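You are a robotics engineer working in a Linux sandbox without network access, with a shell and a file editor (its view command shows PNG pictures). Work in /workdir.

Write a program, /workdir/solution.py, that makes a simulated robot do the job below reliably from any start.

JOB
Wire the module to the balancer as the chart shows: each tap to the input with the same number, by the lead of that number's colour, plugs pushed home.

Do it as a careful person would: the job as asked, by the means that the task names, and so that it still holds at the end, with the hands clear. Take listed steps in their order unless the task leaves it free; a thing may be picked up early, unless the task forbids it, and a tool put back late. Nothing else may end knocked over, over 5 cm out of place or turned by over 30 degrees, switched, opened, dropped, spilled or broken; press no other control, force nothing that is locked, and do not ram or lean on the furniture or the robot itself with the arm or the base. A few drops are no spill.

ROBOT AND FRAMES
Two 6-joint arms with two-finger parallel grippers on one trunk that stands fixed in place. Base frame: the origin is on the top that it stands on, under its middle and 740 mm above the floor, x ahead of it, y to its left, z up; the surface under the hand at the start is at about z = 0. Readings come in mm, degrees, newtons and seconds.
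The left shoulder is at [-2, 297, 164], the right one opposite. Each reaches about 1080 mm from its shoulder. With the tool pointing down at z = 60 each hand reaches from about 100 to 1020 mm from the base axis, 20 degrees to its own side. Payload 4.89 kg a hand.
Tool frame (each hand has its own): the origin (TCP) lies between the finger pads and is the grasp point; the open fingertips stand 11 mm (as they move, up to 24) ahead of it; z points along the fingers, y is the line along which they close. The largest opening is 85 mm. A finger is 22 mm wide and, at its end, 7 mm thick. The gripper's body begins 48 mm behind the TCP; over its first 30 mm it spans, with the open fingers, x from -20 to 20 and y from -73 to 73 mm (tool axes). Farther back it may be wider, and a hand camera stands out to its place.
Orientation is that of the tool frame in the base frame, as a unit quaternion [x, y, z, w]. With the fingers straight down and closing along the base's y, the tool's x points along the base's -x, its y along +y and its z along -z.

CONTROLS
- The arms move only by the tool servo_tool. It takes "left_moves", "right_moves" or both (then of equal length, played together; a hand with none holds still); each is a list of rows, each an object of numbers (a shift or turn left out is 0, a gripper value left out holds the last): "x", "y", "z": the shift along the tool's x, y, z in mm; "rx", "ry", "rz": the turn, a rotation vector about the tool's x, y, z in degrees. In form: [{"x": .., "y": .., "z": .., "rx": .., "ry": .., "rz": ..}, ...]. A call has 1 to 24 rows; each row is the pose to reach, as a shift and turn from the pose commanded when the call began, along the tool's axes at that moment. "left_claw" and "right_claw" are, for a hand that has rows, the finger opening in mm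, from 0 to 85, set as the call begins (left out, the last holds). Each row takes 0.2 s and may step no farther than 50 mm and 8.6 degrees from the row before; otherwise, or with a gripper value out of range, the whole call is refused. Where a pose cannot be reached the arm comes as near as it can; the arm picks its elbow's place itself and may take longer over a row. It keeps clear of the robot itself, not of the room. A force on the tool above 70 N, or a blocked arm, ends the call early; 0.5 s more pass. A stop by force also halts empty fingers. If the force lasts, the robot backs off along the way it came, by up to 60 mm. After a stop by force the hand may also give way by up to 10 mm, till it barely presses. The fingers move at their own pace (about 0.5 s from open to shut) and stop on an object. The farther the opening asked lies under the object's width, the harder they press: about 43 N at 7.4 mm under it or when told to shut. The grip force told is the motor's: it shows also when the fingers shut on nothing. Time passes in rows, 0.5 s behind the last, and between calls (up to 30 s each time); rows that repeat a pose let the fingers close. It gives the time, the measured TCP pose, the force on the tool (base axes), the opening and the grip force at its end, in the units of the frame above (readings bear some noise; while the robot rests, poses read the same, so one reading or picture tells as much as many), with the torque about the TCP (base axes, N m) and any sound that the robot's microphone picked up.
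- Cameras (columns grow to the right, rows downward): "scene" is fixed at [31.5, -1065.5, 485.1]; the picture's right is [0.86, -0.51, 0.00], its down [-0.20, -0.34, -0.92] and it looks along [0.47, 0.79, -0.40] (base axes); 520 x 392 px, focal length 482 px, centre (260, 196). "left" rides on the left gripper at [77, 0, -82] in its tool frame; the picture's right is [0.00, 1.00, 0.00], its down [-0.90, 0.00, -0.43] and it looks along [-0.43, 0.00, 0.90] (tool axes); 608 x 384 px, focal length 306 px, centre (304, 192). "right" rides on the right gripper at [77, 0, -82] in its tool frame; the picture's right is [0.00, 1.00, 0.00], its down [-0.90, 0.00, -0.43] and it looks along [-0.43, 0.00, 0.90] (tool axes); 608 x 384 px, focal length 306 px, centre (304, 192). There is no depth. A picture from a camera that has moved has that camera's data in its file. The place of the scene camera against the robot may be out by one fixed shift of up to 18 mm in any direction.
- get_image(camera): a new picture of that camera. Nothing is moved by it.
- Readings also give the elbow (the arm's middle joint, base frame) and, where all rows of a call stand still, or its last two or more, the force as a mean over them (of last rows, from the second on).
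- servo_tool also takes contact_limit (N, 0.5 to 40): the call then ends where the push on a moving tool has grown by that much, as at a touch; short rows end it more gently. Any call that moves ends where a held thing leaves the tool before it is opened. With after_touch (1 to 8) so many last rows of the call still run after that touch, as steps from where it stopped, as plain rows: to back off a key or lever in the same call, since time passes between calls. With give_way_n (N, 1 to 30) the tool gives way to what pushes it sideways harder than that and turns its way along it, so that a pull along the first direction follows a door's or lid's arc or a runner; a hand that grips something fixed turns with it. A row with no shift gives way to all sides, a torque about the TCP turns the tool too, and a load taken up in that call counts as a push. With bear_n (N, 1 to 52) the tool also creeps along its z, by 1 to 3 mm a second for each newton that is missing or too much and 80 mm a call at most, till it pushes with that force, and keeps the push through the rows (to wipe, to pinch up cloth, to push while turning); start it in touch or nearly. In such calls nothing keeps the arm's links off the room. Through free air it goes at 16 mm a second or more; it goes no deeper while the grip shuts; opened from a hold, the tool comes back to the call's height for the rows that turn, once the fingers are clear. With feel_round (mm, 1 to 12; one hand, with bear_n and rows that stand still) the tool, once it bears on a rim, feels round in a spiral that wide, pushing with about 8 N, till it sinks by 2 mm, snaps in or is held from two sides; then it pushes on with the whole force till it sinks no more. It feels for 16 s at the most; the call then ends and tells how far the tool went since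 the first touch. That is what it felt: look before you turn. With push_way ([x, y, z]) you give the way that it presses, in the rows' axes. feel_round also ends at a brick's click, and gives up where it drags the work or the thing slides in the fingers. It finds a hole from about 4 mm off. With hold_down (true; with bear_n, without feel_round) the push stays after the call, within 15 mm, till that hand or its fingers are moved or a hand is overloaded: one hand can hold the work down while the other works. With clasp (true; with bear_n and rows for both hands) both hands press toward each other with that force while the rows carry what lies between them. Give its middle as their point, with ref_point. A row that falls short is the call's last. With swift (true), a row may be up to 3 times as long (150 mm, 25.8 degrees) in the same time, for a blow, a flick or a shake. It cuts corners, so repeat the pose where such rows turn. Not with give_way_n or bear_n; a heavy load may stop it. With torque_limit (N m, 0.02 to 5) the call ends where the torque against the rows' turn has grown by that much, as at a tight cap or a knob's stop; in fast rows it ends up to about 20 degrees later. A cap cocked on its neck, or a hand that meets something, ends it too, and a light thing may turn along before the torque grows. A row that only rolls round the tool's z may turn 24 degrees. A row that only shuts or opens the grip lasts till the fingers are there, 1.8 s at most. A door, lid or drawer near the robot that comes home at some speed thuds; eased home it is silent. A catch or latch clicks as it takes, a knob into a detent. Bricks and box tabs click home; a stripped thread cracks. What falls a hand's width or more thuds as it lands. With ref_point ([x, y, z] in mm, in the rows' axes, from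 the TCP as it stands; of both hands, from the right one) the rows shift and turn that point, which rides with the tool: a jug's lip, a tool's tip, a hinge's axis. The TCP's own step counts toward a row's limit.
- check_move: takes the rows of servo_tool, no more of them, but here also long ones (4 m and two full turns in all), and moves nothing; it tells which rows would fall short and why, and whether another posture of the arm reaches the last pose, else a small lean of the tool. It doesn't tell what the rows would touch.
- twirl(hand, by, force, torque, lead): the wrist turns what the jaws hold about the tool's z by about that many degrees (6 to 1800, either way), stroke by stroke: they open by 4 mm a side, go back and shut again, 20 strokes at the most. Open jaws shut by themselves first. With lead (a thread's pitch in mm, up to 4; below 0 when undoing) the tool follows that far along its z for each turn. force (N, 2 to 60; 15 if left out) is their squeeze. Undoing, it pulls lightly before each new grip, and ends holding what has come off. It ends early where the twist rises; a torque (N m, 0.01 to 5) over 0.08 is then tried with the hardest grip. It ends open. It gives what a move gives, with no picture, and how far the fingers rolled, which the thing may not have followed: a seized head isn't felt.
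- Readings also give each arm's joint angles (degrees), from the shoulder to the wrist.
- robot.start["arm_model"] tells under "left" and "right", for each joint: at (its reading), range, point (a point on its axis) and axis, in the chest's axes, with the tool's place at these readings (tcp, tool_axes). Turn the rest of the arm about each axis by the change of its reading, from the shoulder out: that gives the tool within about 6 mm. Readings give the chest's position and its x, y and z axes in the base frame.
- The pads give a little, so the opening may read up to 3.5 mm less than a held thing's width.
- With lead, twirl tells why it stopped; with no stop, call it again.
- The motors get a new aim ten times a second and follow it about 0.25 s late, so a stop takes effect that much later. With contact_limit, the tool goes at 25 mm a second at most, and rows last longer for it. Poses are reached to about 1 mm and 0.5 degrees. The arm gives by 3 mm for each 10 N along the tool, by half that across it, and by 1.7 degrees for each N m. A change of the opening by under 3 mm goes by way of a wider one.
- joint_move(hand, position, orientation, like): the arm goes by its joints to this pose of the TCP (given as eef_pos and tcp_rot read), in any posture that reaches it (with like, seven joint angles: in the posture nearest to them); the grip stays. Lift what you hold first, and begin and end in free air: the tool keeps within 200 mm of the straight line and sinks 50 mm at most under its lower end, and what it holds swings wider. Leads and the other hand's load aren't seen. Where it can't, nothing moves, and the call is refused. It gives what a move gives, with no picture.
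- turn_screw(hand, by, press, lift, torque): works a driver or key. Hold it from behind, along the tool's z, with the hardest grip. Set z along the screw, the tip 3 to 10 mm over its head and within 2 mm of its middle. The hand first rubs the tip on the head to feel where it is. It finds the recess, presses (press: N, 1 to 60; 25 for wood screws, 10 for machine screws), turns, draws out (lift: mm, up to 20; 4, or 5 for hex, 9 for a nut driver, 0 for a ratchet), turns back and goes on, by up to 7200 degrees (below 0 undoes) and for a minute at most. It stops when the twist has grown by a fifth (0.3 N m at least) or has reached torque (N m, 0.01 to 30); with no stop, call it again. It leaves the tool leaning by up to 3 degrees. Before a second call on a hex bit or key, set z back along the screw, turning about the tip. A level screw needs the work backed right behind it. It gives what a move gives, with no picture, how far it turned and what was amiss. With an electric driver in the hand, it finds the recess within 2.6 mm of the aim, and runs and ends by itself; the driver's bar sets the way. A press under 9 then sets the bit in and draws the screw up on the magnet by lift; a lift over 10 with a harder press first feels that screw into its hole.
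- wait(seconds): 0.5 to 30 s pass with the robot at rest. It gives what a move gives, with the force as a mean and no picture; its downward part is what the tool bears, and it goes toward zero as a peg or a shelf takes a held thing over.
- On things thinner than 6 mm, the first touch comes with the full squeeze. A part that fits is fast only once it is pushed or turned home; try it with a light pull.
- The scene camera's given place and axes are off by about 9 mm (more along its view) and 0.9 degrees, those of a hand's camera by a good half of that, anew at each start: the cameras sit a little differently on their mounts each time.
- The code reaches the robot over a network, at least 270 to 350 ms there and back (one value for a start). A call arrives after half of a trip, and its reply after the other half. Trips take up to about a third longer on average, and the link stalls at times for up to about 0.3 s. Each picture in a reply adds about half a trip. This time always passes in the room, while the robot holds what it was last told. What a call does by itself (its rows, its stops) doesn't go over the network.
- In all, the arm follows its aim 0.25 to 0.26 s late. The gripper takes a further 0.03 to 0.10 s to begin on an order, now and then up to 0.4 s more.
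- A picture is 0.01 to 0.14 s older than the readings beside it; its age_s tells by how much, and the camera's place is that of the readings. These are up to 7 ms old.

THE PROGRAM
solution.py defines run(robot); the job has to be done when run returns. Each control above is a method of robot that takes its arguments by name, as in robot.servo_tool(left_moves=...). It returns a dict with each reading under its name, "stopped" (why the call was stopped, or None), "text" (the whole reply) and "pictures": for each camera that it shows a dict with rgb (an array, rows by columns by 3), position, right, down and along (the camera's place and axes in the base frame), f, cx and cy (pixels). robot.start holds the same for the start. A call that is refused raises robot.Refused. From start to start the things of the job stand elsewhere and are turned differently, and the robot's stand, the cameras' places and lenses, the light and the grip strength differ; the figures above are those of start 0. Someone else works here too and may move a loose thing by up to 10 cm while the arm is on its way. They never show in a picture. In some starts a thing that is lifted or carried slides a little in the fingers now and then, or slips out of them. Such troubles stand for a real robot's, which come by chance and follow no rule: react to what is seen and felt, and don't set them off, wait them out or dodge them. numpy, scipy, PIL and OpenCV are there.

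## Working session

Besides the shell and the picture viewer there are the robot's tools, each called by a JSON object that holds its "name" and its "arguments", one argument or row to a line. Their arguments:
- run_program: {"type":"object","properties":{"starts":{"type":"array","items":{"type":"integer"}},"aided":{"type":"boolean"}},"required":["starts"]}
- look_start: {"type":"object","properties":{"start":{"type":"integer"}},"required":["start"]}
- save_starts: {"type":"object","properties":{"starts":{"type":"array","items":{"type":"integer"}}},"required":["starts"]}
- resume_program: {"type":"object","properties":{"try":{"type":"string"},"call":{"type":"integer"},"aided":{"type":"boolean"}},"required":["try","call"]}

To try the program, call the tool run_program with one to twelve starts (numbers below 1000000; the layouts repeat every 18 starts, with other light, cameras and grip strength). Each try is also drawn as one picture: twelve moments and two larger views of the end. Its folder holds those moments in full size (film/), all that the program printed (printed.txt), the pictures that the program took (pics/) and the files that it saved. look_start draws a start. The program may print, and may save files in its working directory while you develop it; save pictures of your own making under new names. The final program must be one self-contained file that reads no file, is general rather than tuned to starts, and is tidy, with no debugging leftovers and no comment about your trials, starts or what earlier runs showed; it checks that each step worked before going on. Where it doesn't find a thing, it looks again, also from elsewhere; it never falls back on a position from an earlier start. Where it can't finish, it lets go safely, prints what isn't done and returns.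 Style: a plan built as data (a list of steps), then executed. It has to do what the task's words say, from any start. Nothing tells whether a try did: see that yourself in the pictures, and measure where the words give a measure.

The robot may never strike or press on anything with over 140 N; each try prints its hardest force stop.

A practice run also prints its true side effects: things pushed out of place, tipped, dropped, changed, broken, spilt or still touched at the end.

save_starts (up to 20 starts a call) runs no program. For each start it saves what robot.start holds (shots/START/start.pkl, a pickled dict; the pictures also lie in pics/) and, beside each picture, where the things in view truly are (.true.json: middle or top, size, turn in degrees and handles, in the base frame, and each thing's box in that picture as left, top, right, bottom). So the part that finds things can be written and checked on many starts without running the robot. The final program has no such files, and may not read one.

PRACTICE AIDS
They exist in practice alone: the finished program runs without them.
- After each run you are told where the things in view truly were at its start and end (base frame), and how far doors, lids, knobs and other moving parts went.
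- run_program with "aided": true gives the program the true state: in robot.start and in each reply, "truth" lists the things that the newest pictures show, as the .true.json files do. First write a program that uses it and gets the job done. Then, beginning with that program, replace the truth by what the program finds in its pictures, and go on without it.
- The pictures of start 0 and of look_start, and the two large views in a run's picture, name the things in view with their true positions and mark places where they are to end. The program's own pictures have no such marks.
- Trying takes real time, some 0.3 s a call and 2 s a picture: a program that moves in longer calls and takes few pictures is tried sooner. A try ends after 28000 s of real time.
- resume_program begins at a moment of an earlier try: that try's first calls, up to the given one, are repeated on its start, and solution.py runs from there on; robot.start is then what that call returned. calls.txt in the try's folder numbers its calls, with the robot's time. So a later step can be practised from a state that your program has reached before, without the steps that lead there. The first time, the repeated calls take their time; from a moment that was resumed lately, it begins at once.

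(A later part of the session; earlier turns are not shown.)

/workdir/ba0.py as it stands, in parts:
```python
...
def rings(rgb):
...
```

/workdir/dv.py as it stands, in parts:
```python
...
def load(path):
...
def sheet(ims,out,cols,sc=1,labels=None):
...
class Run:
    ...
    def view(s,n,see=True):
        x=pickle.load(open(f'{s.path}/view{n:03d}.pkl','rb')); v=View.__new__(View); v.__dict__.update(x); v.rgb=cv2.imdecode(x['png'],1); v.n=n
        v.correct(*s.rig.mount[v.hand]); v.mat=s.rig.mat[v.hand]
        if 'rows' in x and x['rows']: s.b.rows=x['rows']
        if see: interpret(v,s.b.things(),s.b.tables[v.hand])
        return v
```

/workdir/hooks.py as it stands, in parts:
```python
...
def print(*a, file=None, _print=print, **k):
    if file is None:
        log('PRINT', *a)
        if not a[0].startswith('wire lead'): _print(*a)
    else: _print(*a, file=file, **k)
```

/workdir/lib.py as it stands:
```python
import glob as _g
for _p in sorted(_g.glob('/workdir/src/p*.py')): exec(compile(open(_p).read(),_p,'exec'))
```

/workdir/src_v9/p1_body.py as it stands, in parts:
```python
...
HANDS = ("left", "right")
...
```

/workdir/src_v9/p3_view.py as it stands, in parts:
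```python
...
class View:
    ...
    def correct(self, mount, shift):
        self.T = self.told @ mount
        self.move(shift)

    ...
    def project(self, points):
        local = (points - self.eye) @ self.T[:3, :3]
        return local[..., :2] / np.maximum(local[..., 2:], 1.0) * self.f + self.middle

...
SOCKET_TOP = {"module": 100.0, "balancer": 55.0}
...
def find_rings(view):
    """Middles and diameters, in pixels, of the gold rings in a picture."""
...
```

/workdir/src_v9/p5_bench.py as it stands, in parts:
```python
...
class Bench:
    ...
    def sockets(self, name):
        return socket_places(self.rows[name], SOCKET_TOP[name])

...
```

```bash
cd /workdir && grep -n "force limit\|leant\|limit at" runs/033_start13/log.txt | head -30 | cut -c1-260; head -30 runs/033_start13/log.txt | cut -c1-200; grep PRINT runs/033_start13/log.txt | cut -c1-100 | head -30
```

```text
581:2185#1151    . r [ 715.1 -479.6  208.4] F [-2.4, -0.8, 2.7] w 85.5 stopped in row 4 (right hand): the force on the tool passed its limit at 70 N (the readings are from after the stop)
582:2186#1152    . r [ 739.5 -464.   188.4] F [-3.6, -1.4, 3.2] w 85.4 stopped in row 3 (right hand): the force on the tool passed its limit at 70 N (the readings are from after the stop)
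583:2187#1153    . r [ 752.2 -473.9  191.3] F [-3.2, 0.1, 4.9] w 86.2 stopped in row 3 (right hand): the force on the tool passed its limit at 76 N (the readings are from after the stop)
585:2196#1159    . r [ 766.3 -502.7  119.2] F [-0.4, 3.8, 2.1] w 87.1 stopped in row 3 (right hand): the force on the tool passed its limit at 98 N (the readings are from after the stop)
587:2199#1162    . r [ 750.6 -544.6  128.6] F [3.2, -2.1, 14.9] w 83.6 stopped in row 3 (right hand): the force on the tool passed its limit at 84 N (the readings are from after the stop)
593:2232#1184    . r [ 601.5 -491.2  129. ] F [5.5, -1.1, 2.7] w 84.0 stopped in row 5 (right hand): the force on the tool passed its limit at 88 N (the readings are from after the stop)
594:2234#1185    . r [ 570.9 -498.6  141.3] F [4.6, -2.8, 6.9] w 84.0 stopped in row 3 (right hand): the force on the tool passed its limit at 79 N (the readings are from after the stop)
595:2235#1186    . r [ 495.2 -503.1  152.5] F [-0.2, -5.2, 7.3] w 84.5 stopped in row 4 (right hand): the force on the tool passed its limit at 95 N (the readings are from after the stop)
596:2237#1187    . r [ 489.6 -481.8  155.6] F [5.2, -2.8, 7.8] w 84.0 stopped in row 3 (right hand): the force on the tool passed its limit at 78 N (the readings are from after the stop)
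597:2241#1190    . r [ 465.8 -485.2  155.4] F [3.6, -4.8, 8.6] w 83.2 stopped in row 3 (right hand): the force on the tool passed its limit at 76 N (the readings are from after the stop)
598:2243#1191    . r [ 456.7 -479.2  159. ] F [4.3, -3.2, 10.7] w 82.6 stopped in row 3 (right hand): the force on the tool passed its limit at 76 N (the readings are from after the stop)
599:2244#1192    . r [ 456.5 -504.1  142. ] F [-0.9, -5.2, 8.8] w 85.6 stopped in row 5 (right hand): the force on the tool passed its limit at 73 N (the readings are from after the stop)
600:2246#1193    . r [ 454.1 -504.2  138.7] F [0.7, -1.9, 7.1] w 85.6 stopped in row 3 (right hand): the force on the tool passed its limit at 80 N (the readings are from after the stop)
601:2250#1196    . r [ 464.2 -447.5  165.4] F [-3.6, -5.2, 10.9] w 82.5 stopped in row 4 (right hand): the force on the tool passed its limit at 89 N (the readings are from after the stop)
602:2251#1197    . r [ 479.6 -442.4  168. ] F [1.7, -3.1, 12.2] w 84.2 stopped in row 2 (right hand): the force on the tool passed its limit at 98 N (the readings are from after the stop)
603:2253#1198    . r [ 486.  -434.7  168.7] F [-2.5, -3.5, 14.2] w 82.8 stopped in row 3 (right hand): the force on the tool passed its limit at 77 N (the readings are from after the stop)
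604:2254#1199    . r [ 484.2 -437.8  169.1] F [-1.1, -4.4, 14.8] w 81.8 stopped in row 2 (right hand): the force on the tool passed its limit at 70 N (the readings are from after the stop)
605:2255#1200    . r [ 488.7 -409.3  175. ] F [-0.4, -2.2, 17.4] w 81.9 stopped in row 3 (right hand): the force on the tool passed its limit at 74 N (the readings are from after the stop)
606:2257#1201    . r [ 487.9 -386.5  179.2] F [-1.2, 1.5, 15.7] w 82.7 stopped in row 3 (right hand): the force on the tool passed its limit at 71 N (the readings are from after the stop)
607:2258#1202    . r [ 486.9 -353.7  181.7] F [-0.8, 1.7, 16.2] w 85.7 stopped in row 3 (right hand): the force on the tool passed its limit at 94 N (the readings are from after the stop)
608:2259#1203    . r [ 490.5 -340.7  177.5] F [-0.6, -0.1, -0.4] w 84.5 stopped in row 2 (right hand): the force on the tool passed its limit at 70 N (the readings are from after the stop)
41#29 locate ===== orange ['module', 'balancer'] stuck None pinched False
47#33 study [254.4 262.1  27. ]
57#39   fit orange [16, 17, 18] [258.9 260.4  39.2] q 0.62 lead 0.15 pin z -1.0 boot z 0.07 root 8.35 true-est [ 0.5 -1.3  0.8]
57#39 connect
57#39 seize top right merit 3.45 open 23 slant 3.84 wound 37 -39 anchor None
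69#44 lift
71#45 insert Socket(box='module', number=3)
97#50   held orange top [19, 20] q 0.35 tip moved [-2.9 -0.4  0.4] deg 0.66 true-est [0.5 1.4 1. ]
105#53    . r [462.1  -4.7 147.7] F [0.1, 0.0, 0.7] w 12.6 stopped in row 8 (right hand): LIMIT
106#54   gauge True -1.12
114#61    . r [452.2  -4.1 147.7] F [-0.2, 0.3, 1.3] w 12.6 stopped in row 4 (right hand): LIMIT
121#63    . r [452.4  -6.5 134.4] F [0.0, -1.4, -0.3] w 12.6 the right tool went since the first touch: [0.2, -2.4, -12.8] stopped in row 2 (right hand): it sank and bears again, or is held from two s
123#64    . r [452.9  -6.9 130.2] F [0.7, -1.2, 0.6] w 12.6 heard: snap stopped in row 5 (right hand): LIMIT
123#64   pushed 0.56 snap 1 F 0.6 boot 169 winding 95 view 
126#66 locate ===== orange ['balancer'] stuck None pinched False
134#72 study [525.1 263.2  19. ]
142#78   fit orange [23, 24, 25] [523.7 258.7  16.8] q 0.81 lead 0.08 pin z -0.46 boot z 0.4 root 6.49 true-est [ 1.6 -2.  -0.6]
142#78 connect
142#78 seize body left merit -20.39 open 25 slant 23.45 wound -41 -23 anchor [449.9  -6.1 116. ]
158#86 lift
160#87 put_down [609.8 202.2   3. ]
174#91 locate ===== orange ['balancer'] stuck None pinched False
179#95 study [609.8 202.2   7. ]
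189#102   fit orange [28, 29, 30] [587.3 193.5   6.7] q 0.82 lead 0.05 pin z 0.02 boot z 0.14 root 70.52 true-est [ 1.  -1.5  1.1]
189#102 connect
189#102 seize pin left merit 2.26 open 17 slant 0.0 wound -54 5 anchor [450.2  -6.1 116. ]
201#107 lift
203#108 hand_over
216#109 receive [444.2 210.5 140. ]
220#113   held orange pin [31, 32] q 0.48 tip moved [-1.1 -0.   4.1] deg 36.27 true-est [ 8.6  2.7 14.7]
320#172 PRINT wire lead 4: the plug could not be handed over
488#255 PRINT wire lead 4: the plug could not be handed over
623#328 PRINT wire lead 4: the plug could not be handed over
688#367 PRINT wire lead 4: the fingers shut to 0.2 mm
763#414 PRINT wire lead 4: the fingers met something on the way in
793#430 PRINT wire lead 3: the fingers met something on the way in
924#495 PRINT wire lead 3: the fingers met something on the way in
954#511 PRINT wire lead 3: the fingers met something on the way in
970#522 PRINT wire lead 3: its plug cannot be taken where it lies
1002#538 PRINT wire lead 3: the fingers met something on the way in
1321#704 PRINT wire lead 2: the plug could not be handed over
1493#797 PRINT wire lead 2: the plug could not be handed over
1613#856 PRINT wire lead 2: the plug is not seen in the hand
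1802#939 PRINT wire lead 1: the plug is not seen in the hand
1840#961 PRINT wire lead 1: the fingers shut to 15.4 mm
1892#988 PRINT wire lead 1: the fingers shut to 14.8 mm
2090#1092 PRINT wire lead 1: the plug is not seen in the hand
2141#1120 PRINT wire lead 1: the fingers met something on the way in
2211#1172 PRINT wire lead 5: no loose plug of it was found
2332#1249 PRINT wire lead 5: no loose plug of it was found
2384#1287 PRINT wire lead 5: no loose plug of it was found
2434#1320 PRINT wire lead 5: no loose plug of it was found
2479#1352 PRINT wire lead 5: no loose plug of it was found
2518#1376 PRINT wire lead 6: the fingers shut to 0.0 mm
2555#1398 PRINT wire lead 6: the fingers met something on the way in
2592#1420 PRINT wire lead 6: the fingers met something on the way in
2615#1437 PRINT wire lead 6: its plug cannot be taken where it lies
2654#1461 PRINT wire lead 6: the fingers shut to 0.0 mm
2687#1479 PRINT wire lead 7: the fingers shut to 0.2 mm
2779#1542 PRINT wire lead 7: the fingers shut to 0.0 mm
```

View /workdir/runs/033_start13/film.png

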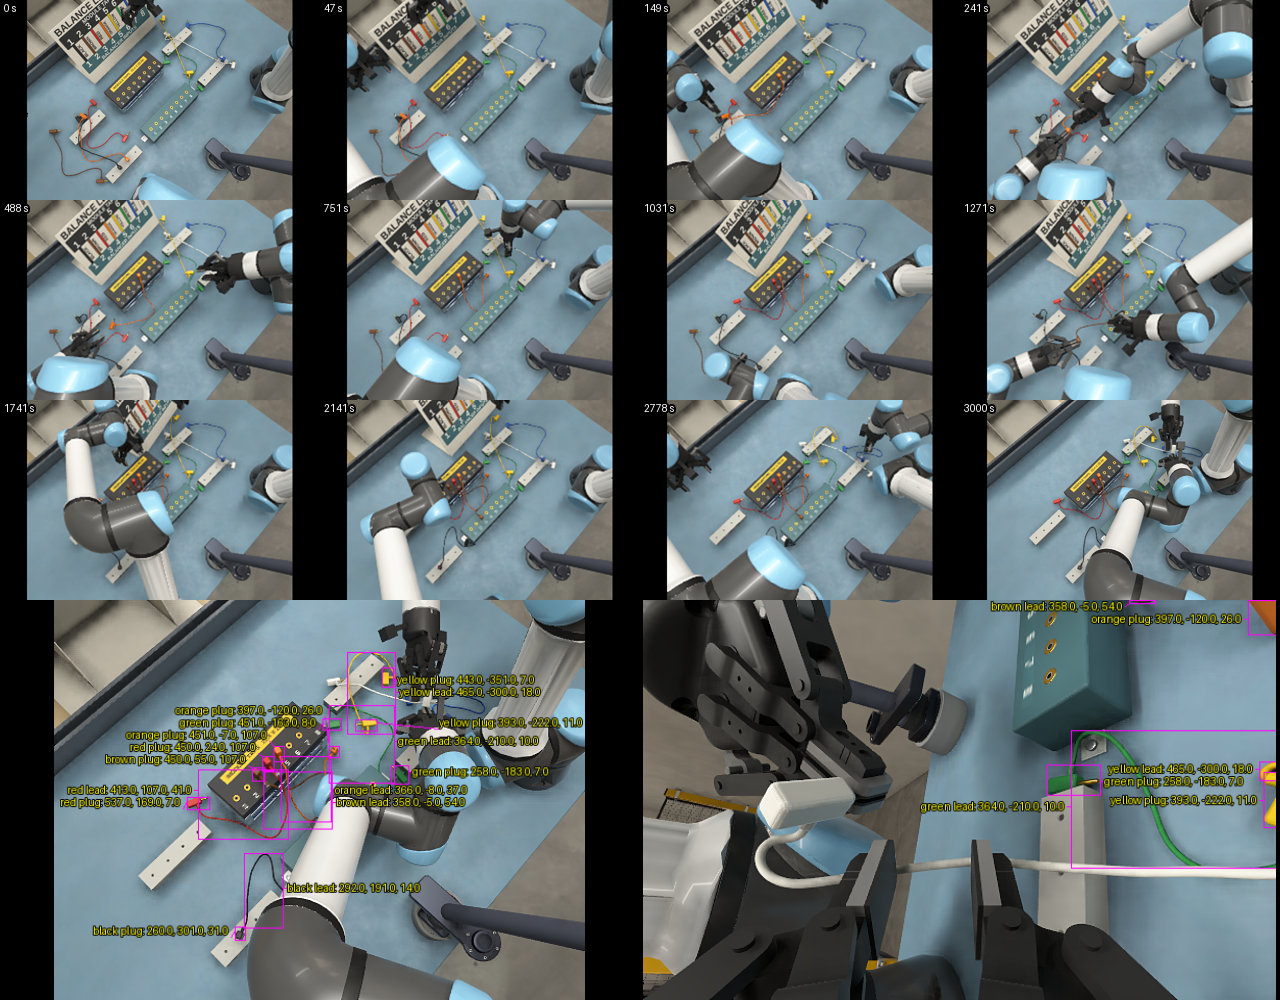

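```bash
cd /workdir && sed -n '30,112p' runs/033_start13/log.txt | cut -c1-170; sed -n '560,592p' runs/033_start13/log.txt | cut -c1-170
```

```text
220#113   held orange pin [31, 32] q 0.48 tip moved [-1.1 -0.   4.1] deg 36.27 true-est [ 8.6  2.7 14.7]
220#113   TROUBLE in receive : the other hand cannot reach the plug
228#114 receive [368.2 210.6 140.9]
230#117   held orange pin [33, 34] q 0.73 tip moved [ 2.   0.5 -2.1] deg 14.59 true-est [ 2.5 15.1 10.6]
241#124   shut right top 0.1
244#126   TROUBLE in receive : the other hand did not get hold of the plug
250#127 receive [294.1 211.5 142.8]
252#130   held orange pin [35, 36] q 0.58 tip moved [-2.8 -0.4  2.4] deg 4.13 true-est [11.2 20.8  7.5]
262#136   shut right top 0.0
264#138   TROUBLE in receive : the other hand did not get hold of the plug
271#139 receive [294.5 150.7 185.3]
273#142   held orange pin [37, 38] q 0.5 tip moved [ 1.  -0.6 -1. ] deg 3.33 true-est [19.9  8.   7.5]
281#147   shut right top 0.0
284#149   TROUBLE in receive : the other hand did not get hold of the plug
288#150 receive [294.9  90.9 230.6]
290#153   held orange pin [39, 40] q 0.59 tip moved [ 1.8 -0.1 -3. ] deg 6.28 true-est [18.6  8.5  8.6]
298#158   shut right top 0.0
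301#160   TROUBLE in receive : the other hand did not get hold of the plug
306#161 receive [294.7  30.7 231.9]
308#164   held orange pin [41, 42] q 0.3 tip moved [-0.2  0.7  1. ] deg 4.51 true-est [10.1 20.   8. ]
318#170   shut right top 0.0
320#172   TROUBLE in receive : the other hand did not get hold of the plug
320#172   TROUBLE in hand_over : the plug could not be handed over
320#172 put_down [409.8 190.2   3. ]
320#172   TROUBLE in put_down : there is no way to lay the plug down
320#172 put_down [357.8 238.2   3. ]
320#172   TROUBLE in put_down : there is no way to lay the plug down
320#172 put_down [405.8 238.2   3. ]
320#172   TROUBLE in put_down : there is no way to lay the plug down
320#172 put_down [361.8 186.2   3. ]
320#172   TROUBLE in put_down : there is no way to lay the plug down
320#172 put_down [561.8 238.2   3. ]
320#172   TROUBLE in put_down : there is no way to lay the plug down
320#172 put_down [557.8 138.2   3. ]
320#172   TROUBLE in put_down : there is no way to lay the plug down
320#172 put_down [605.8 254.2   3. ]
320#172   TROUBLE in put_down : there is no way to lay the plug down
320#172 put_down [349.8 142.2   3. ]
320#172   TROUBLE in put_down : there is no way to lay the plug down
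320#172 put_down [333.8 278.2   3. ]
320#172   TROUBLE in put_down : there is no way to lay the plug down
320#172 put_down [549.8 186.2   3. ]
320#172   TROUBLE in put_down : there is no way to lay the plug down
320#172 put_down [313.8 170.2   3. ]
320#172   TROUBLE in put_down : there is no way to lay the plug down
320#172 put_down [ 397.8 -245.8    3. ]
320#172   TROUBLE in put_down : there is no way to lay the plug down
320#172   TROUBLE in connect : the plug could not be handed over
320#172 PRINT wire lead 4: the plug could not be handed over
320#172 give_up
331#176 locate ===== orange ['balancer'] stuck None pinched False
336#180 study [336.3 124.5   7. ]
346#187   fit orange [45, 46, 47] [333.  128.    6.3] q 0.83 lead 0.09 pin z 0.05 boot z 0.08 root 77.21 true-est [ 2.1 -1.7  0.3]
346#187 connect
346#187 seize pin left merit 2.89 open 17 slant 0.0 wound -58 -6 anchor [450.1  -6.1 116. ]
358#192    . l [360.1 112.8  24.3] F [-0.3, 0.2, 0.3] w 16.9 stopped in row 5 (left hand): LIMIT
359#193 lift
361#194 hand_over
375#195 receive [293.3 209.7 139.5]
378#198   held orange pin [48, 49] q 0.46 tip moved [-1.2 -0.1  3.3] deg 39.49 true-est [ 7.2  5.6 14.7]
378#198   TROUBLE in receive : the other hand cannot reach the plug
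383#199 receive [293.3 150.4 185.1]
385#202   held orange pin [50, 51] q 0.66 tip moved [-1.9  0.6  1.2] deg 7.03 true-est [ 7.6 12.7  8.8]
392#206    . r [283.7 135.7 204.4] F [0.5, -0.4, -0.1] w 30.3 stopped in row 4 (right hand): LIMIT
395#208   TROUBLE in receive : the other hand did not get hold of the plug
400#209 receive [295.5  89.  229.8]
403#212   held orange pin [52, 53] q 0.7 tip moved [-3.5 -0.5  4.3] deg 5.3 true-est [18.8  7.1 12.8]
412#218    . r [282.8  84.6 239.7] F [0.4, -0.5, -0.4] w 30.3 stopped in row 5 (right hand): LIMIT
414#219   shut right top 0.2
416#221   TROUBLE in receive : the other hand did not get hold of the plug
420#222 receive [298.   28.7 229.4]
422#225   held orange pin [54, 55] q 0.64 tip moved [-0.9 -0.   2.1] deg 18.59 true-est [17.6  7.4 13.4]
430#229    . r [286.7  22.8 249.7] F [-1.1, -0.1, 0.4] w 30.1 stopped in row 5 (right hand): LIMIT
432#231   TROUBLE in receive : the other hand did not get hold of the plug
436#232 receive [300.4 -29.8 229.6]
438#235   held orange pin [56, 57] q 0.65 tip moved [ 0.8  0.2 -4. ] deg 7.99 true-est [12.7  4.6 12.8]
445#239    . r [285.8 -36.8 258.3] F [-1.4, -1.2, 0.0] w 29.8 stopped in row 3 (right hand): LIMIT
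447#241   TROUBLE in receive : the other hand did not get hold of the plug
451#242 receive [297.5 -87.2 229.3]
453#245   held orange pin [58, 59] q 0.63 tip moved [ 0.6 -0.4  0.6] deg 1.98 true-est [12.7  4.9 12.7]
460#249    . r [277.6 -96.5 252. ] F [-0.4, -0.1, -0.3] w 30.0 stopped in row 3 (right hand): LIMIT
462#251   TROUBLE in receive : the other hand did not get hold of the plug
462#251   TROUBLE in hand_over : the plug could not be handed over
2090#1092   TROUBLE in connect : the plug is not seen in the hand
2090#1092 PRINT wire lead 1: the plug is not seen in the hand
2090#1092 give_up
2100#1095 locate ===== black ['module', 'balancer'] stuck None pinched False
2109#1100   module True [-1.1 -0.2  0. ]
2109#1100 study [430.2 139.5 111. ]
2118#1107   fit black [284, 285, 286] [479.8 128.7  66.3] q 0.71 lead 0.0 pin z -0.81 boot z -0.45 root 38.99
2122#1109   fit black [284, 285, 286, 287] [428.3 131.9  80.1] q 0.54 lead 0.02 pin z -0.23 boot z -0.87 root 63.23
2126#1111   fit black [284, 285, 286, 287, 288] [427.1 129.1  77.4] q 0.54 lead 0.03 pin z -0.14 boot z -0.8 root 65.52
2126#1111 connect
2126#1111 seize lead left merit -8.99 open 13 slant 0.0 wound -55 -72 anchor None
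2138#1118    . l [434.3 134.8 124.3] F [0.3, 0.2, 0.4] w 12.5 stopped in row 3 (left hand): LIMIT
2141#1120   TROUBLE in seize : the fingers met something on the way in
2141#1120   TROUBLE in connect : the fingers met something on the way in
2141#1120 PRINT wire lead 1: the fingers met something on the way in
2141#1120 locate ===== yellow ['module', 'balancer'] stuck None pinched False
2145#1124 study [ 572.2 -407.9    7. ]
2156#1131   fit yellow [291, 292, 293] [ 571.9 -414.4    3.5] q 0.33 lead 0.06 pin z -0.1 boot z 0.01 root 88.14
2156#1131 study [ 332.6 -228.3    7. ]
2165#1137   fit yellow [294, 295, 296] [ 299.8 -206.2   14.9] q 0.14 lead 0.03 pin z -0.44 boot z -0.71 root 38.37
2182#1150 study [ 787.7 -470.4    7. ]
2185#1151    . r [ 715.1 -479.6  208.4] F [-2.4, -0.8, 2.7] w 85.5 stopped in row 4 (right hand): the force on the tool passed its limit at 70 N (the readings are from af
2186#1152    . r [ 739.5 -464.   188.4] F [-3.6, -1.4, 3.2] w 85.4 stopped in row 3 (right hand): the force on the tool passed its limit at 70 N (the readings are from af
2187#1153    . r [ 752.2 -473.9  191.3] F [-3.2, 0.1, 4.9] w 86.2 stopped in row 3 (right hand): the force on the tool passed its limit at 76 N (the readings are from aft
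2189#1154    . r [ 762.4 -471.7  186.8] F [-4.0, 0.5, 8.3] w 83.4 stopped in row 3 (right hand): the held thing left the tool
2196#1159    . r [ 766.3 -502.7  119.2] F [-0.4, 3.8, 2.1] w 87.1 stopped in row 3 (right hand): the force on the tool passed its limit at 98 N (the readings are from aft
2197#1161 study [ 735.2 -469.5    7. ]
2199#1162    . r [ 750.6 -544.6  128.6] F [3.2, -2.1, 14.9] w 83.6 stopped in row 3 (right hand): the force on the tool passed its limit at 84 N (the readings are from af
2211#1172   TROUBLE in locate : no loose plug of it was found
2211#1172 PRINT wire lead 5: no loose plug of it was found
2211#1172 locate ===== yellow ['module', 'balancer'] stuck [362.  -41.3   0. ] pinched False
2219#1177 study [ 652.4 -523.2    7. ]
2228#1183 study [ 472.8 -417.9    7. ]
```

```bash
cd /workdir && cat > t44.py <<'E'
from dv import *
import glob
np.set_printoptions(precision=1,suppress=True,linewidth=200)
for f in sorted(glob.glob('runs/03[0-3]_start*/bench.pkl')):
    d=pickle.load(open(f,'rb')); m=d['mounts']
    print(f[5:-10], *[(m[h][0][:3,3], Rotation.from_matrix(m[h][0][:3,:3]).as_rotvec(degrees=True), m[h][1]) for h in HANDS])
E
python3 t44.py | sed 's/array//g' | tail -22; cat src/p3_view.py; sed -n '1,135p' src/p5_bench.py
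```

```text
031_start5 (([ 5.5, -3.8, -3.3]), ([-0.7, -0.2, -0.1]), ([-0.3,  0.6,  0.3])) (([ 0.2, -3.2, -0.5]), ([-0. , -0.2,  0. ]), ([ 0.3, -0.6, -0.3]))
031_start9 (([-3.3,  9.6, -4.4]), ([ 0.3,  0.4, -0.2]), ([-0.1,  0.8, -0.7])) (([ 5.6,  0.6, -5.3]), ([ 0.1, -0.7,  0. ]), ([ 0.1, -0.8,  0.7]))
032_start1 (([-2. , -4.2, 18.4]), ([ 0. , -0.1, -0.8]), ([ 0.7, -0.4, -0.2])) (([-3.6,  2.7,  2.4]), ([-0.1,  0.6,  0.9]), ([-0.7,  0.4,  0.2]))
032_start12 (([2.7, 1.3, 7.1]), ([0.3, 0.1, 0.2]), ([-0.2,  0.7, -0.4])) (([0.3, 0.7, 4.9]), ([ 0.1, -0.1, -0.3]), ([ 0.2, -0.7,  0.4]))
032_start19 (([-1.1,  2.6, 12.2]), ([ 0. , -0.3,  0.1]), ([ 0.5,  0.6, -0.1])) (([-4.3,  0.1, -9.1]), ([ 0. , -0.3, -0.4]), ([-0.5, -0.6,  0.1]))
032_start2 (([-0.2, -0.2, -3.4]), ([-0.3,  0.5, -0.3]), ([-0.1, -0.7, -0.4])) (([ 3.7, -4.2,  3.7]), ([-0.3,  0.5, -0.2]), ([0.1, 0.7, 0.4]))
032_start23 (([  0.1,   0.9, -10.9]), ([-0.1, -0.4,  0.3]), ([ 0.7,  0.3, -0.4])) (([-0.9,  1.5, -8.5]), ([-0.3,  0.4, -0.6]), ([-0.7, -0.3,  0.4]))
032_start3 (([-0.9,  0.4,  4.6]), ([-0.1, -0.1, -0.3]), ([-0.1,  0.7, -0.5])) (([-0.3, -2.3, -3.9]), ([-0.6,  0. ,  0.2]), ([ 0.1, -0.7,  0.5]))
032_start5 (([ 5.4, -3.8, -3.7]), ([-0.7, -0.2, -0.1]), ([-0.1,  0.6, -0.2])) (([ 0.3, -3.6, -0.2]), ([-0.1, -0.2,  0. ]), ([ 0.1, -0.6,  0.2]))
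032_start8 (([ 0.7,  5. , 12.7]), ([0. , 0.1, 0.2]), ([-0.2,  0.8, -0.1])) (([ 1.1, -0.6,  2.9]), ([-0.9, -0.1,  0.5]), ([ 0.2, -0.8,  0.1]))
032_start9 (([-3.5,  9.5, -4.6]), ([ 0.3,  0.4, -0.2]), ([-0. ,  0.8, -0.7])) (([ 5.7,  0.5, -5.1]), ([ 0.1, -0.7,  0. ]), ([ 0. , -0.8,  0.7]))
033_start1 (([-2.2, -3.9, 18.3]), ([ 0.1, -0. , -0.8]), ([ 0.7, -0.3, -0.2])) (([-3.6,  2.8,  2.2]), ([-0.1,  0.6,  0.9]), ([-0.7,  0.3,  0.2]))
033_start10 (([-4.4, -3.6,  1.5]), ([-0.3,  0.1, -0.1]), ([-0.2, -0.6,  0.1])) (([-3.5, -2.1,  0.2]), ([-0.2,  0.4, -0.5]), ([ 0.2,  0.6, -0.1]))
033_start11 (([-6.8, -4.2, -3.4]), ([ 0. ,  0.5, -0. ]), ([ 0.6, -0.4, -0.5])) (([-0.3, -0.7, -2.6]), ([-0.3,  0.5,  0.6]), ([-0.6,  0.4,  0.5]))
033_start13 (([ -1. ,   0.3, -10. ]), ([-0. , -0.3, -0.6]), ([-0.8,  2. ,  0.2])) (([-19.6,   0.4,   0.4]), ([ 0.3,  0.8, -0.2]), ([ 0.8, -2. , -0.2]))
033_start15 (([-1.7,  0.5,  5.5]), ([0.1, 0. , 0.3]), ([ 0.7, -0.1, -0.3])) (([-1.5, -1.8,  6.9]), ([-0.1, -0. ,  0. ]), ([-0.7,  0.1,  0.3]))
033_start17 (([ 3.1, -5.5, 10.9]), ([-0.3,  0.2,  0.6]), ([-0.7, -0.4, -0.5])) (([ 0.8, -4.1, -1.6]), ([ 0.5,  0.4, -0.1]), ([0.7, 0.4, 0.5]))
033_start19 (([-1. ,  2.8, 12.3]), ([ 0.1, -0.3,  0.1]), ([ 0.4,  0.6, -0.2])) (([-4.3,  0.1, -9. ]), ([ 0. , -0.3, -0.4]), ([-0.4, -0.6,  0.2]))
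033_start23 (([ -0.2,   0.8, -11. ]), ([-0.2, -0.3,  0.3]), ([ 0.7,  0.3, -0.5])) (([-1. ,  1.4, -8.3]), ([-0.3,  0.4, -0.7]), ([-0.7, -0.3,  0.5]))
033_start5 (([ 5.5, -3.8, -3.6]), ([-0.7, -0.2, -0.1]), ([-0.2,  0.6, -0. ])) (([ 0.2, -3.5, -0.3]), ([-0. , -0.2,  0.1]), ([ 0.2, -0.6,  0. ]))
033_start6 (([ 0.1,  1.2, -4.4]), ([ 0.2,  0. , -0.3]), ([ 0.6,  0.2, -0.4])) (([ 3.8, -4.9, -0.7]), ([ 0. , -0.1, -0.1]), ([-0.6, -0.2,  0.4]))
033_start7 (([ 1.1, -2. , -1.2]), ([ 0.2, -0. , -0.6]), ([ 0.4,  0.8, -0.2])) (([ 2.1, -1.5,  2.1]), ([ 0.4,  0.5, -0.3]), ([-0.4, -0.8,  0.2]))


# ---------------------------------------------------------------- pictures

MAT_PAINT = np.array([0.80, 1.0, 1.155])
CAMERA_IN_TOOL = pose([77, 0, -82], frame([-0.43, 0, 0.90], np.array([0.0, 1.0, 0.0])))


class View:
    """A picture of a hand camera, with the camera's pose as told and as corrected."""

    def __init__(self, hand, picture, rig):
        self.hand, self.rgb, self.f = hand, np.asarray(picture["rgb"]), picture["f"]
        self.middle = np.array([picture["cx"], picture["cy"]]) - 0.5
        axes = np.column_stack([picture["right"], picture["down"], picture["along"]])
        self.told = pose(picture["position"], Rotation.from_matrix(axes).as_matrix())
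        self.tools = {h: (rig.at[h], rig.opening[h]) for h in HANDS}
        self.mat = rig.mat.get(hand, np.median(self.rgb[:240:4, ::4], axis=(0, 1)))
        self.correct(*rig.mount[hand])

    def correct(self, mount, shift):
        self.T = self.told @ mount
        self.move(shift)

    def move(self, by):
        self.T = shifted(self.T, by)
        self.eye = self.T[:3, 3]

    def depth(self, points):
        return (points - self.eye) @ self.T[:3, 2]

    def project(self, points):
        local = (points - self.eye) @ self.T[:3, :3]
        return local[..., :2] / np.maximum(local[..., 2:], 1.0) * self.f + self.middle

    def rays(self, pixels):
        flat = (np.asarray(pixels) - self.middle) / self.f
        return unit(np.concatenate([flat, np.ones_like(flat[..., :1])], axis=-1) @ self.T[:3, :3].T)

    def on_level(self, pixels, z):
        rays = self.rays(pixels)
        return self.eye + rays * (z - self.eye[2]) / np.minimum(rays[..., 2:], -1e-3)

    @staticmethod
    def sample(image, pixels):
        columns, rows = (np.clip(pixels[..., k] + 0.5, 0, image.shape[1 - k] - 1).astype(np.intp) for k in (0, 1))
        return image[rows, columns]

    def sees(self, points, slack=2.0):
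        """Which points are in the picture and not behind anything known."""
        pixels, depth = self.project(points), self.depth(points)
        return self.inside(pixels) & (depth > 20) & (depth < self.sample(self.known_depth, pixels) + slack)

    def inside(self, pixels, border=0):
        size = np.array(self.rgb.shape[1::-1])
        return np.all((pixels >= border) & (pixels <= size - 1 - border), axis=-1)


def looking(eye, lean=0.0, yaw=0.0):
    """The tool pose that puts the camera at the eye; at lean 0 the camera looks straight down."""
    axes = turn(UP, yaw) @ turn([0, 1, 0], 25.5 - lean) @ DOWN
    return pose(eye - axes @ CAMERA_IN_TOOL[:3, 3], axes)


# ---------------------------------------------------------------- sockets

PITCH, RING = 31.0, 14.0
SOCKET_TOP = {"module": 100.0, "balancer": 55.0}


def socket_places(row, top):
    """The eight sockets of a row (x, y, yaw); number 1 is at the left end."""
    along = np.array([-np.sin(row[2]), np.cos(row[2]), 0])
    return np.array([row[0], row[1], top]) + np.outer(3.5 - np.arange(8), along) * PITCH


def find_rings(view):
    """Middles and diameters, in pixels, of the gold rings in a picture."""
    image = (view.rgb * (MAT_PAINT / view.mat)).astype(np.float32)
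    gold = cv2.GaussianBlur(image[..., 0] - 0.7 * image[..., 2], (0, 0), 0.6)
    mask = (cv2.morphologyEx(gold, cv2.MORPH_TOPHAT, np.ones((55, 55), np.uint8)) > 0.3).astype(np.uint8)
    rings = []
    for contour in cv2.findContours(mask, cv2.RETR_EXTERNAL, cv2.CHAIN_APPROX_NONE)[0]:
        left, top, width, height = cv2.boundingRect(contour)
        if not 14 <= len(contour) <= 190 or not view.inside(np.array([[left, top], [left + width, top + height]]), 5).all():
            continue
        _, (short, long), _ = cv2.fitEllipse(contour)
        if not short > 0.5 * long or abs(cv2.contourArea(contour) / (np.pi * short * long / 4) - 1) > 0.08:
            continue
        window = np.s_[top - 4:top + height + 4, left - 4:left + width + 4]
        fill = cv2.drawContours(np.zeros_like(mask[window]), [contour - [left - 4, top - 4]], -1, 1, -1)
        near, far = (cv2.dilate(fill, np.ones((k, k), np.uint8)) for k in (5, 7))
        ground, level = np.median(gold[window][far > near]), np.median(gold[window][(fill & mask[window]) > 0])
        weight = np.clip(((gold[window] - ground) / max(level - ground, 0.1) - 0.2) / 0.6, 0, 1) * near
        weight[cv2.erode(fill, np.ones((3, 3), np.uint8)) > 0] = 1
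        m = cv2.moments(weight.astype(np.float32))
        middle = np.array([m["m10"], m["m01"]]) / m["m00"]
        red = image[window][..., 0]
        if view.sample(red, middle) < 0.9 * np.percentile(red[fill > 0], 75):
            rings.append((*(middle + [left - 4, top - 4]), np.sqrt(4 * m["m00"] / np.pi)))
    return np.array(rings).reshape(-1, 3)


def rings_on_level(view, top):
    """Where the rings of a picture lie if they are at this height; only those whose size fits."""
    rings = find_rings(view)
    places = view.on_level(rings[:, :2], top)
    slant = np.abs(view.rays(rings[:, :2])[:, 2]) * np.linalg.norm(places - view.eye, axis=1) / view.depth(places)
    size = rings[:, 2] * view.depth(places) / view.f / np.sqrt(slant)
    keep = np.abs(size / RING - 1) < 0.25
    return rings[keep, :2], places[keep]


def find_row(views, name, tolerance=6.0):
    """The row of eight sockets of the module or the balancer as (x, y, yaw), or None unless both ends are seen."""
    top = SOCKET_TOP[name]
    spots = []
    for view in views:
        pixels, places = rings_on_level(view, top)
        beside = view.project(places + [0, PITCH / 2, 0])
        keep = view.inside(beside)
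        colour = (view.sample(view.rgb, beside[keep]) + 1.0) / view.mat
        teal = colour[:, 0] / colour[:, 1] < 1.12
        spots += list(places[keep][teal == (name == "balancer"), :2])
    spots, best = np.array(spots), (5.0, None)
    for a, b in itertools.permutations(spots, 2):
        length = distance(a, b)
        if abs(length / (7 * PITCH) - 1) < 0.05 and a[1] - b[1] > 0.6 * length:
            row = np.append((a + b) / 2, np.arctan2(b[0] - a[0], a[1] - b[1]))
            between_ends = a + np.outer(np.arange(8) / 7, b - a)
            misses = np.linalg.norm(between_ends[:, None] - spots, axis=2).min(axis=1)
            score = np.maximum(1 - (misses / tolerance) ** 2, 0).sum()
            if score > best[0]:
                best = (score, row)
    return best[1]


def small_pose(values):
    return pose(values[:3], Rotation.from_rotvec(values[3:6], degrees=True).as_matrix())


def calibrate(views, rows):
    """Fit the camera mounts, the arms' shifts and both rows to the rings seen.  Gives them and the misfit in pixels."""
    values = np.concatenate([np.zeros(15)] + [rows[name] for name in SOCKET_TOP])
    doubt = np.array([6, 6, 8, 0.7, 0.7, 0.7] * 2 + [2, 2, 2]) * 4
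    rings = [find_rings(view)[:, :2] for view in views]

    def unpack(values):
        mounts = {hand: (small_pose(values[6 * k:]), values[12:15] * SIDE[hand]) for k, hand in enumerate(HANDS)}
        return mounts, dict(zip(SOCKET_TOP, values[15:].reshape(2, 3)))

    def expected(values):
        mounts, rows = unpack(values)
        places = np.vstack([socket_places(row, SOCKET_TOP[name]) for name, row in rows.items()])
        for view in views:
            view.correct(*mounts[view.hand])
        return [view.project(places) for view in views], [view.f / view.depth(places) for view in views]

    for reach in (14.0, 6.0, 2.0):
        pairs = []
        for seen, pixels, scale in zip(rings, *expected(values)):
            apart = np.linalg.norm(seen[:, None] - pixels, axis=2) / scale
            near = apart.min(axis=1) < reach
            pairs.append((seen[near], apart.argmin(axis=1)[near]))

        def misfit(values):
            errors = [(pixels[index] - seen).ravel() for (seen, index), pixels in zip(pairs, expected(values)[0])]
            return np.concatenate(errors + [values[:15] / doubt])

        fit = least_squares(misfit, values, loss="soft_l1", f_scale=0.4, x_scale="jac", ftol=1e-4)
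        values = fit.x
    expected(values)
    counts = [sum(len(seen) for view, (seen, _) in zip(views, pairs) if view.hand == hand) for hand in HANDS]
    return (*unpack(values), np.sqrt(np.mean(fit.fun[:-15] ** 2)) if min(counts) >= 24 else np.inf)


# ---------------------------------------------------------------- the bench

CHART_WIDTH, CHART_LEAN, STRIPE_PITCH = 423.0, 30.0, 49.0
LABEL_BEHIND, LABEL_SIZE = 45.0, (23.0, 200.0)
Socket = namedtuple("Socket", "box number")


def on_floor(place):
    return pose([place[0], place[1], 0], turn(UP, np.degrees(place[2])))


def hands_for(point):
    """Both hands, first the one that is better placed to work at this point."""
    return sorted(HANDS, key=lambda hand: abs(distance(point[:2], SHOULDER[:2] * [1, -SIDE[hand]]) - 470))


class Bench:
    """What stands on the bench, and the pictures that tell of it."""

    def __init__(self, rig):
        self.rig = rig
        self.rows, self.tables, self.chart, self.plugged = {}, {}, None, {}
        unexplored = [Box(pose([450, 0, 60]), [500, 1400, 130]), Box(pose([800, 0, 120]), [300, 1000, 260])]
        rig.furnish(unexplored, unexplored)

    def look(self, hand, T=None):
        if T is not None:
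            self.rig.travel(hand, T)
        view = self.rig.picture(hand)
        if self.tables:
            plugs = [Box(self.seated(socket), [18, 17, 32], (colour,)) for socket, colour in self.plugged.items()]
            interpret(view, self.things() + plugs, self.tables[hand])
        return view

    def try_looks(self, hand, poses):
        """Pictures from those of the poses that the hand can get to."""
        views = []
        for T in poses:
            try:
                views.append(self.look(hand, T))
            except Trouble:
                continue
        return views

    def sockets(self, name):
        return socket_places(self.rows[name], SOCKET_TOP[name])

    def seated(self, socket, yaw=0.0, row=None):
        """The pose of a plug that is home in this socket; at yaw 0 its boot points to the other box."""
        row = self.rows[socket.box] if row is None else row
        yaw += np.degrees(row[2]) + 180 * (socket.box == "balancer")
        return pose(socket_places(row, SOCKET_TOP[socket.box])[socket.number] + UP * BODY[2], turn(UP, yaw) @ DOWN)

    def boot_has_room(self, socket, yaw):
        tip = carry(self.seated(socket, yaw), [24, 0, 0])
        return all(distance(tip, self.seated(other)[:3, 3]) > 17 for other in self.plugged)

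    def strips(self):
        base = on_floor(self.rows["balancer"])
        return [Box(base @ pose([x, y, 12]), [42, 168, 24]) for x in (-15, 205) for y in (-280, 280)]

    def holes(self):
        return np.vstack([carry(strip.T, [[0, y, 12] for y in (-63, -21, 21, 63)]) for strip in self.strips()])

    def things(self):
        """Boxes for all that stands on the bench."""
        module, base = on_floor(self.rows["module"]), on_floor(self.rows["balancer"])
        things = [Box(module @ pose([14, 0, 50]), [102, 256, 100], ("black", "yellow", "blue", "white")),
                  Box(base @ pose([-5, 0, 27.5]), [80, 278, 55], ("white",))]
        things += self.strips() + [Box(base @ pose([2, y, 2]), [22, 22, 5], ("white", "black")) for y in (-153, 153)]
        things += [Box(base @ pose([590, 0, 30]), [90, 2000, 60], COLOURS),
                   Box(base @ pose([200, 800, 0]), [2000, 80, 2], COLOURS)]
        if self.chart is not None:
            things += [Box(self.board() @ pose([0, 150, -20]), [CHART_WIDTH + 6, 306, 44], COLOURS),
                       Box(self.chart @ pose([110, 0, 5]), [190, CHART_WIDTH + 10, 10], COLOURS)]
        return things

    def board(self):
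        """The chart's face: x to the reader's right, y up the board, from the middle of its lower edge."""
        return self.chart @ pose(axes=turn([0, 1, 0], CHART_LEAN) @ frame([-1, 0, 0], np.array([0.0, -1.0, 0.0])))

    def furnish(self):
        module, base = on_floor(self.rows["module"]), on_floor(self.rows["balancer"])
        solids = self.things() + [Box(base @ pose([200, 885, 500]), [3000, 200, 1400])]
        if self.chart is None:
            solids.append(Box(base @ pose([430, 0, 130]), [280, 600, 260]))
        self.rig.furnish(solids, [Box(base, [3000, 3000, 100]), Box(base @ pose([95, 0, 0]), [290, 760, 140]),
                                  Box(base @ pose([50, 0, 0]), [200, 300, 240]),
                                  Box(module @ pose([-20, 0, 0]), [190, 290, 310])])

    def side_looks(self, side):
        x, y = self.rows["balancer"][:2]
        return [looking(np.array([x + dx, y + side * 290, 390]), lean) for dx, lean in ((70, 0), (260, 8))]

    def find_boxes(self):
        """Find both rows of sockets and calibrate the cameras on them."""
        rig, views = self.rig, []
        rig.travel("left", PARKING["left"][0])
        for eye in ([420, -20, 590], [380, -160, 520], [380, 120, 520]):
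            views += self.try_looks("right", [looking(np.array(eye, float))])
            self.rows = {name: find_row(views, name) for name in SOCKET_TOP}
            if all(row is not None for row in self.rows.values()):
                break
        else:
            raise Trouble("the module and the balancer were not found")
        self.furnish()
        middle = np.append((self.rows["module"][:2] + self.rows["balancer"][:2]) / 2, 0)
        for hand in HANDS[::-1]:
            side = SIDE[hand]
            poses = [looking(middle + [0, side * 110, 290], 18, -side * 90), looking(middle + [50, 0, 390]),
                     looking(middle + [0, -side * 70, 290], 22, side * 90), looking(middle + [-90, 0, 270], 25)]
            rig.park(OTHER[hand], poses)
            views += self.try_looks(hand, poses + self.side_looks(side))
        mounts, self.rows, misfit = calibrate(views, self.rows)
        if misfit > 0.8:
            raise Trouble("the cameras could not be calibrated")
        rig.adopt(mounts)
        for hand in HANDS:
            rig.mat[hand] = np.median([view.mat for view in views if view.hand == hand], axis=0)
            self.tables[hand] = paint_table(rig.mat[hand])
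        self.furnish()

    def row_seen(self, view, box):
        """The row of sockets as the rings in this picture place it, or None if they are not near where they were."""
        row, places = self.rows[box], rings_on_level(view, SOCKET_TOP[box])[1]
        apart = np.linalg.norm(places[:, None] - self.sockets(box), axis=2)
        near = apart.min(axis=1) < 7
        if not near.any():
            return None
        return least_squares(lambda new: np.append((socket_places(new, SOCKET_TOP[box])[apart.argmin(axis=1)[near]] - places[near]),
                                                   20 * (new[2] - row[2])), row, loss="soft_l1", f_scale=0.4).x

    def label_seen(self, view):
```

```bash
cd /workdir && cat dv.py && cat > t45.py <<'E'
from dv import *
np.set_printoptions(precision=1,suppress=True,linewidth=200)
r=Run('033_start13'); ims=[];lab=[]
for n in range(14):
    v=r.view(n,False); im=v.rgb.copy(); rings=find_rings(v)
    v.correct(*r.rig.mount[v.hand])
    P=np.vstack([r.b.sockets(b) for b in SOCKET_TOP]); px=v.project(P)
    for p in px: cv2.circle(im,tuple(np.clip(p,-999,999).astype(int)),3,(255,0,255),-1)
    for p in rings: cv2.circle(im,tuple(p[:2].astype(int)),int(p[2]*0.8),(0,255,0),1)
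    d=np.linalg.norm(rings[:,None,:2]-px,axis=2).min(axis=1) if len(rings) else []
    print(n,v.hand,v.eye,len(rings),np.sort(d))
    ims.append(im); lab.append(str(n)+v.hand)
sheet(ims[:12],'v/a.png',3,0.7,lab)
E
python3 t45.py
```

```text
from lib import *
import pickle
def load(path):
    d=pickle.load(open(path,'rb')); vs=[]
    for x in d['views']:
        v=View.__new__(View); v.__dict__.update(x); vs.append(v)
        if 'png' in x: v.rgb=cv2.imdecode(x['png'],1)
    for h in HANDS:
        m=[np.median(v.rgb[:240:4,::4],axis=(0,1)) for v in vs[:13] if v.hand==h]
        for v in vs:
            if v.hand==h and not hasattr(v,'mat'): v.mat=np.median(m,axis=0)
    d['views']=vs; return d
def sheet(ims,out,cols,sc=1,labels=None):
    ims=[cv2.resize(np.ascontiguousarray(i),None,fx=sc,fy=sc,interpolation=cv2.INTER_CUBIC if sc>1 else cv2.INTER_AREA) for i in ims]
    H=max(i.shape[0] for i in ims);W=max(i.shape[1] for i in ims)
    rows=(len(ims)+cols-1)//cols
    M=np.zeros((rows*H,cols*W,3),np.uint8)
    for k,i in enumerate(ims):
        if i.ndim==2: i=np.dstack([i]*3)
        i=i.copy()
        if labels: cv2.putText(i,str(labels[k]),(3,12),0,0.4,(255,0,255),1)
        M[k//cols*H:k//cols*H+i.shape[0],k%cols*W:k%cols*W+i.shape[1]]=i
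    cv2.imwrite(out,M[...,::-1])
def ortho(v,x0,x1,y0,y1,z,res=1.0,grid=50):
    xs=np.arange(x1,x0,-res); ys=np.arange(y1,y0,-res)
    X,Y=np.meshgrid(xs,ys,indexing='ij')
    p=v.project(np.dstack([X,Y,np.full_like(X,z)])).astype(np.float32)
    im=cv2.remap(v.rgb,p[...,0],p[...,1],cv2.INTER_CUBIC)
    if grid:
        for x in range(int(np.ceil(x0/grid))*grid,int(x1),grid):
            r=int((x1-x)/res); im[min(r,len(xs)-1),::4]=(255,0,0); cv2.putText(im,str(x),(0,r),0,0.35,(255,255,0),1)
        for y in range(int(np.ceil(y0/grid))*grid,int(y1),grid):
            c=int((y1-y)/res); im[::4,min(c,len(ys)-1)]=(255,0,0); cv2.putText(im,str(y),(c,im.shape[0]-3),0,0.35,(255,255,0),1)
    return im
def draw_box(im,v,b,col=(255,0,255),sc=1):
    c=b.corners()
    for i in range(8):
        for j in range(i+1,8):
            if bin(i^j).count('1')==1:
                P=c[i]+np.linspace(0,1,12)[:,None]*(c[j]-c[i]); P=P[v.depth(P)>20]
                if len(P)>1: cv2.polylines(im,[np.round(((v.project(P)+.5)*sc-.5)*16).astype(np.int32)],False,col,1,cv2.LINE_AA,4)
import json,glob
def truth(s):
    out=[]
    for f in sorted(glob.glob(f'/workdir/shots/{s%18}/pics/*.true.json')):
        t=json.load(open(f)); t=t if isinstance(t,list) else t['things']
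        for x in t:
            if 'plug' in x['name'] and not any(distance(x['centre'],o['centre'])<3 for o in out): out.append(x)
    return out
def scatter(sets,xr,yr,size=600,step=(.1,.1)):
    im=np.full((size,size,3),235,np.uint8)
    fx=lambda x:((x-xr[0])/(xr[1]-xr[0])*(size-1)); fy=lambda y:((yr[1]-y)/(yr[1]-yr[0])*(size-1))
    for x in np.arange(np.ceil(xr[0]/step[0])*step[0],xr[1],step[0]): im[:,int(fx(x))]=200; cv2.putText(im,f'{x:.2g}' if abs(x)>1e-6 else '0',(int(fx(x)),size-3),0,.35,(0,0,0))
    for y in np.arange(np.ceil(yr[0]/step[1])*step[1],yr[1],step[1]): im[int(fy(y))]=200; cv2.putText(im,f'{y:.2g}' if abs(y)>1e-6 else '0',(0,int(fy(y))),0,.35,(0,0,0))
    for x,y,c in sets:
        X=np.clip(fx(x),0,size-2).astype(int);Y=np.clip(fy(y),0,size-2).astype(int)
        for a in (0,1):
            for b in (0,1): im[Y+a,X+b]=c
    return im
PAINT=dict(black=(0,0,0),brown=(120,70,30),red=(230,0,0),orange=(255,130,0),yellow=(220,220,0),green=(0,170,0),blue=(0,0,255),white=(255,0,255),gold=(0,230,230),mat=(130,160,190),teal=(0,110,110),grey=(140,140,140))

def bare_rig():
    rig=Rig.__new__(Rig); rig.solids,rig.loose,rig.aside,rig.loads,rig.mat=[],[],{},{},{}; rig.random=np.random.default_rng(0)
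    rig.at={h:PARKING[h][0] for h in HANDS}; rig.aim=dict(rig.at); rig.opening={h:85 for h in HANDS}; return rig
def bench_of(d):
    b=Bench(bare_rig()); b.rows=d['rows']; b.chart=d.get('chart'); b.furnish(); V=d['views']
    for h in HANDS:
        b.tables[h]=paint_table(np.median(np.vstack([v.rgb[:240:4,::4].reshape(-1,3) for v in V[:13] if v.hand==h]),axis=0))
    b.see=lambda vs:[(interpret(v,b.things(),b.tables[v.hand]),v)[1] for v in vs]
    v=b.see([v for v in V if v.tag=='chart'][:1])
    if v and b.chart is None:
        b.try_looks=lambda h,P:v
        try: b.order=b.read_chart()
        except Trouble as t: b.order=t
    return b
def groups(d):
    G={}
    for v in d['views']:
        if isinstance(v.tag,tuple): G.setdefault(v.tag[:2],[]).append(v)
    return G
def crop(v,im,P,mm=45,size=180):
    c=v.project(P); s=size/(2*mm*v.f/v.depth(P)); M=np.array([[s,0,size/2-s*c[0]],[0,s,size/2-s*c[1]]])
    return cv2.warpAffine(im,M,(size,size),flags=cv2.INTER_CUBIC),M
def show(v):
    pal=np.array([PAINT[k] for k in PAINTS]+[(200,200,200)],float)
    return np.clip(v.shares/255.@pal+(1-v.shares.sum(2,keepdims=True)/255.)*255,0,255).astype(np.uint8)
np.set_printoptions(precision=2,suppress=True,linewidth=200)

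def from_png(f,hand):
    j=json.load(open(f[:-3]+'json')); j['rgb']=cv2.imread(f)[...,::-1].copy()
    class R: at={h:np.eye(4) for h in HANDS}; opening={h:0 for h in HANDS}; mount={h:(np.eye(4),np.zeros(3)) for h in HANDS}; mat={}
    return View(hand,j,R)
def draw_plug(v,T,P=None,mm=40,size=150,im=None):
    im,M=crop(v,v.rgb if im is None else im,T[:3,3] if P is None else P,mm,size); im=im.copy()
    px=lambda Q:np.round((v.project(carry(T,np.array(Q,float)))@M[:,:2].T+M[:,2])*16).astype(np.int32)
    c=Box(np.eye(4),2*BODY).corners(); eye=carry(inverse(T),v.eye); hid=int(np.argmin(c@np.sign(eye)))
    for i in range(8):
        for j in range(i+1,8):
            if bin(i^j).count('1')==1 and hid not in(i,j): cv2.polylines(im,[px([c[i],c[j]])],False,(255,0,255),1,cv2.LINE_AA,4)
    cv2.polylines(im,[px([[0,0,16],[0,0,34]])],False,(0,255,255),1,cv2.LINE_AA,4); cv2.polylines(im,[px([[7.5,0,8],[20,0,8]])],False,(0,255,0),1,cv2.LINE_AA,4)
    return im

class Run:
        import os
        s.path=path if os.path.exists(path) else glob.glob(f'/workdir/runs/*{path}')[0]; d=pickle.load(open(s.path+'/bench.pkl','rb')); s.d=d
        rig=bare_rig(); rig.mat=d['mat']; rig.mount=d['mounts']; s.rig=rig
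        b=s.b=Bench(rig); b.rows=d['rows']; b.chart=d['chart']; b.furnish(); b.tables={h:paint_table(m) for h,m in d['mat'].items()}
        s.fits=[]
        if os.path.exists(s.path+'/fits.pkl'):
          with open(s.path+'/fits.pkl','rb') as f:
            while True:
                try: s.fits.append(pickle.load(f))
                except EOFError: break
    def view(s,n,see=True):
        x=pickle.load(open(f'{s.path}/view{n:03d}.pkl','rb')); v=View.__new__(View); v.__dict__.update(x); v.rgb=cv2.imdecode(x['png'],1); v.n=n
        v.correct(*s.rig.mount[v.hand]); v.mat=s.rig.mat[v.hand]
        if 'rows' in x and x['rows']: s.b.rows=x['rows']
        if see: interpret(v,s.b.things(),s.b.tables[v.hand])
        return v
0 right [421.9 -40.5 589.3] 16 [0.1 0.1 0.1 0.1 0.1 0.1 0.1 0.1 0.1 0.1 0.1 0.1 0.1 0.1 0.2 0.2]
1 right [ 384.8 -123.6  289.3] 12 [31.1 31.2 36.1 36.5 38.  38.1 39.7 40.2 42.6 44.1 46.7 49.3]
2 right [413.3 -32.7 389.8] 16 [13.  13.  13.  13.1 13.2 13.2 13.2 13.3 14.8 14.8 14.8 14.9 15.  15.1 15.1 15.2]
3 right [343.3  54.9 289. ] 11 [33.1 35.1 37.2 39.6 41.7 42.3 44.5 45.3 47.8 48.7 51.6]
4 right [273.8 -33.5 270.2] 11 [18.8 18.9 19.6 21.5 21.8 22.1 22.5 22.7 22.9 23.1 23.2]
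5 right [ 344.1 -325.2  391.9] 8 [12.8 12.8 12.8 12.9 12.9 14.8 14.8 14.9]
6 right [ 535.  -326.1  390.4] 3 [14.8 14.9 15. ]
7 left [360.5 103.1 297.9] 12 [12.4 13.2 14.1 15.2 16.4 17.7 19.2 20.  22.  23.9 24.3 29.2]
8 left [411.7 -11.8 399.4] 16 [12.8 12.8 12.9 12.9 13.  13.1 13.2 14.5 14.6 14.6 14.6 14.6 14.7 14.8 14.8 17.2]
9 left [363.1 -86.5 299.6] 14 [13.5 14.2 14.5 15.6 16.1 16.7 16.9 18.3 18.4 20.1 20.5 22.1 23.  26. ]
10 left [268.6 -11.7 278.6] 10 [18.2 18.4 21.4 21.4 21.4 21.5 21.5 21.5 21.5 26. ]
11 left [346.8 273.1 399.5] 10 [12.6 12.7 12.7 12.8 12.9 14.3 14.3 14.4 14.5 15.1]
12 left [536.2 272.4 401.5] 4 [15.3 15.4 15.4 17.8]
13 right [473.2 -50.1 480.2] 0 []
```

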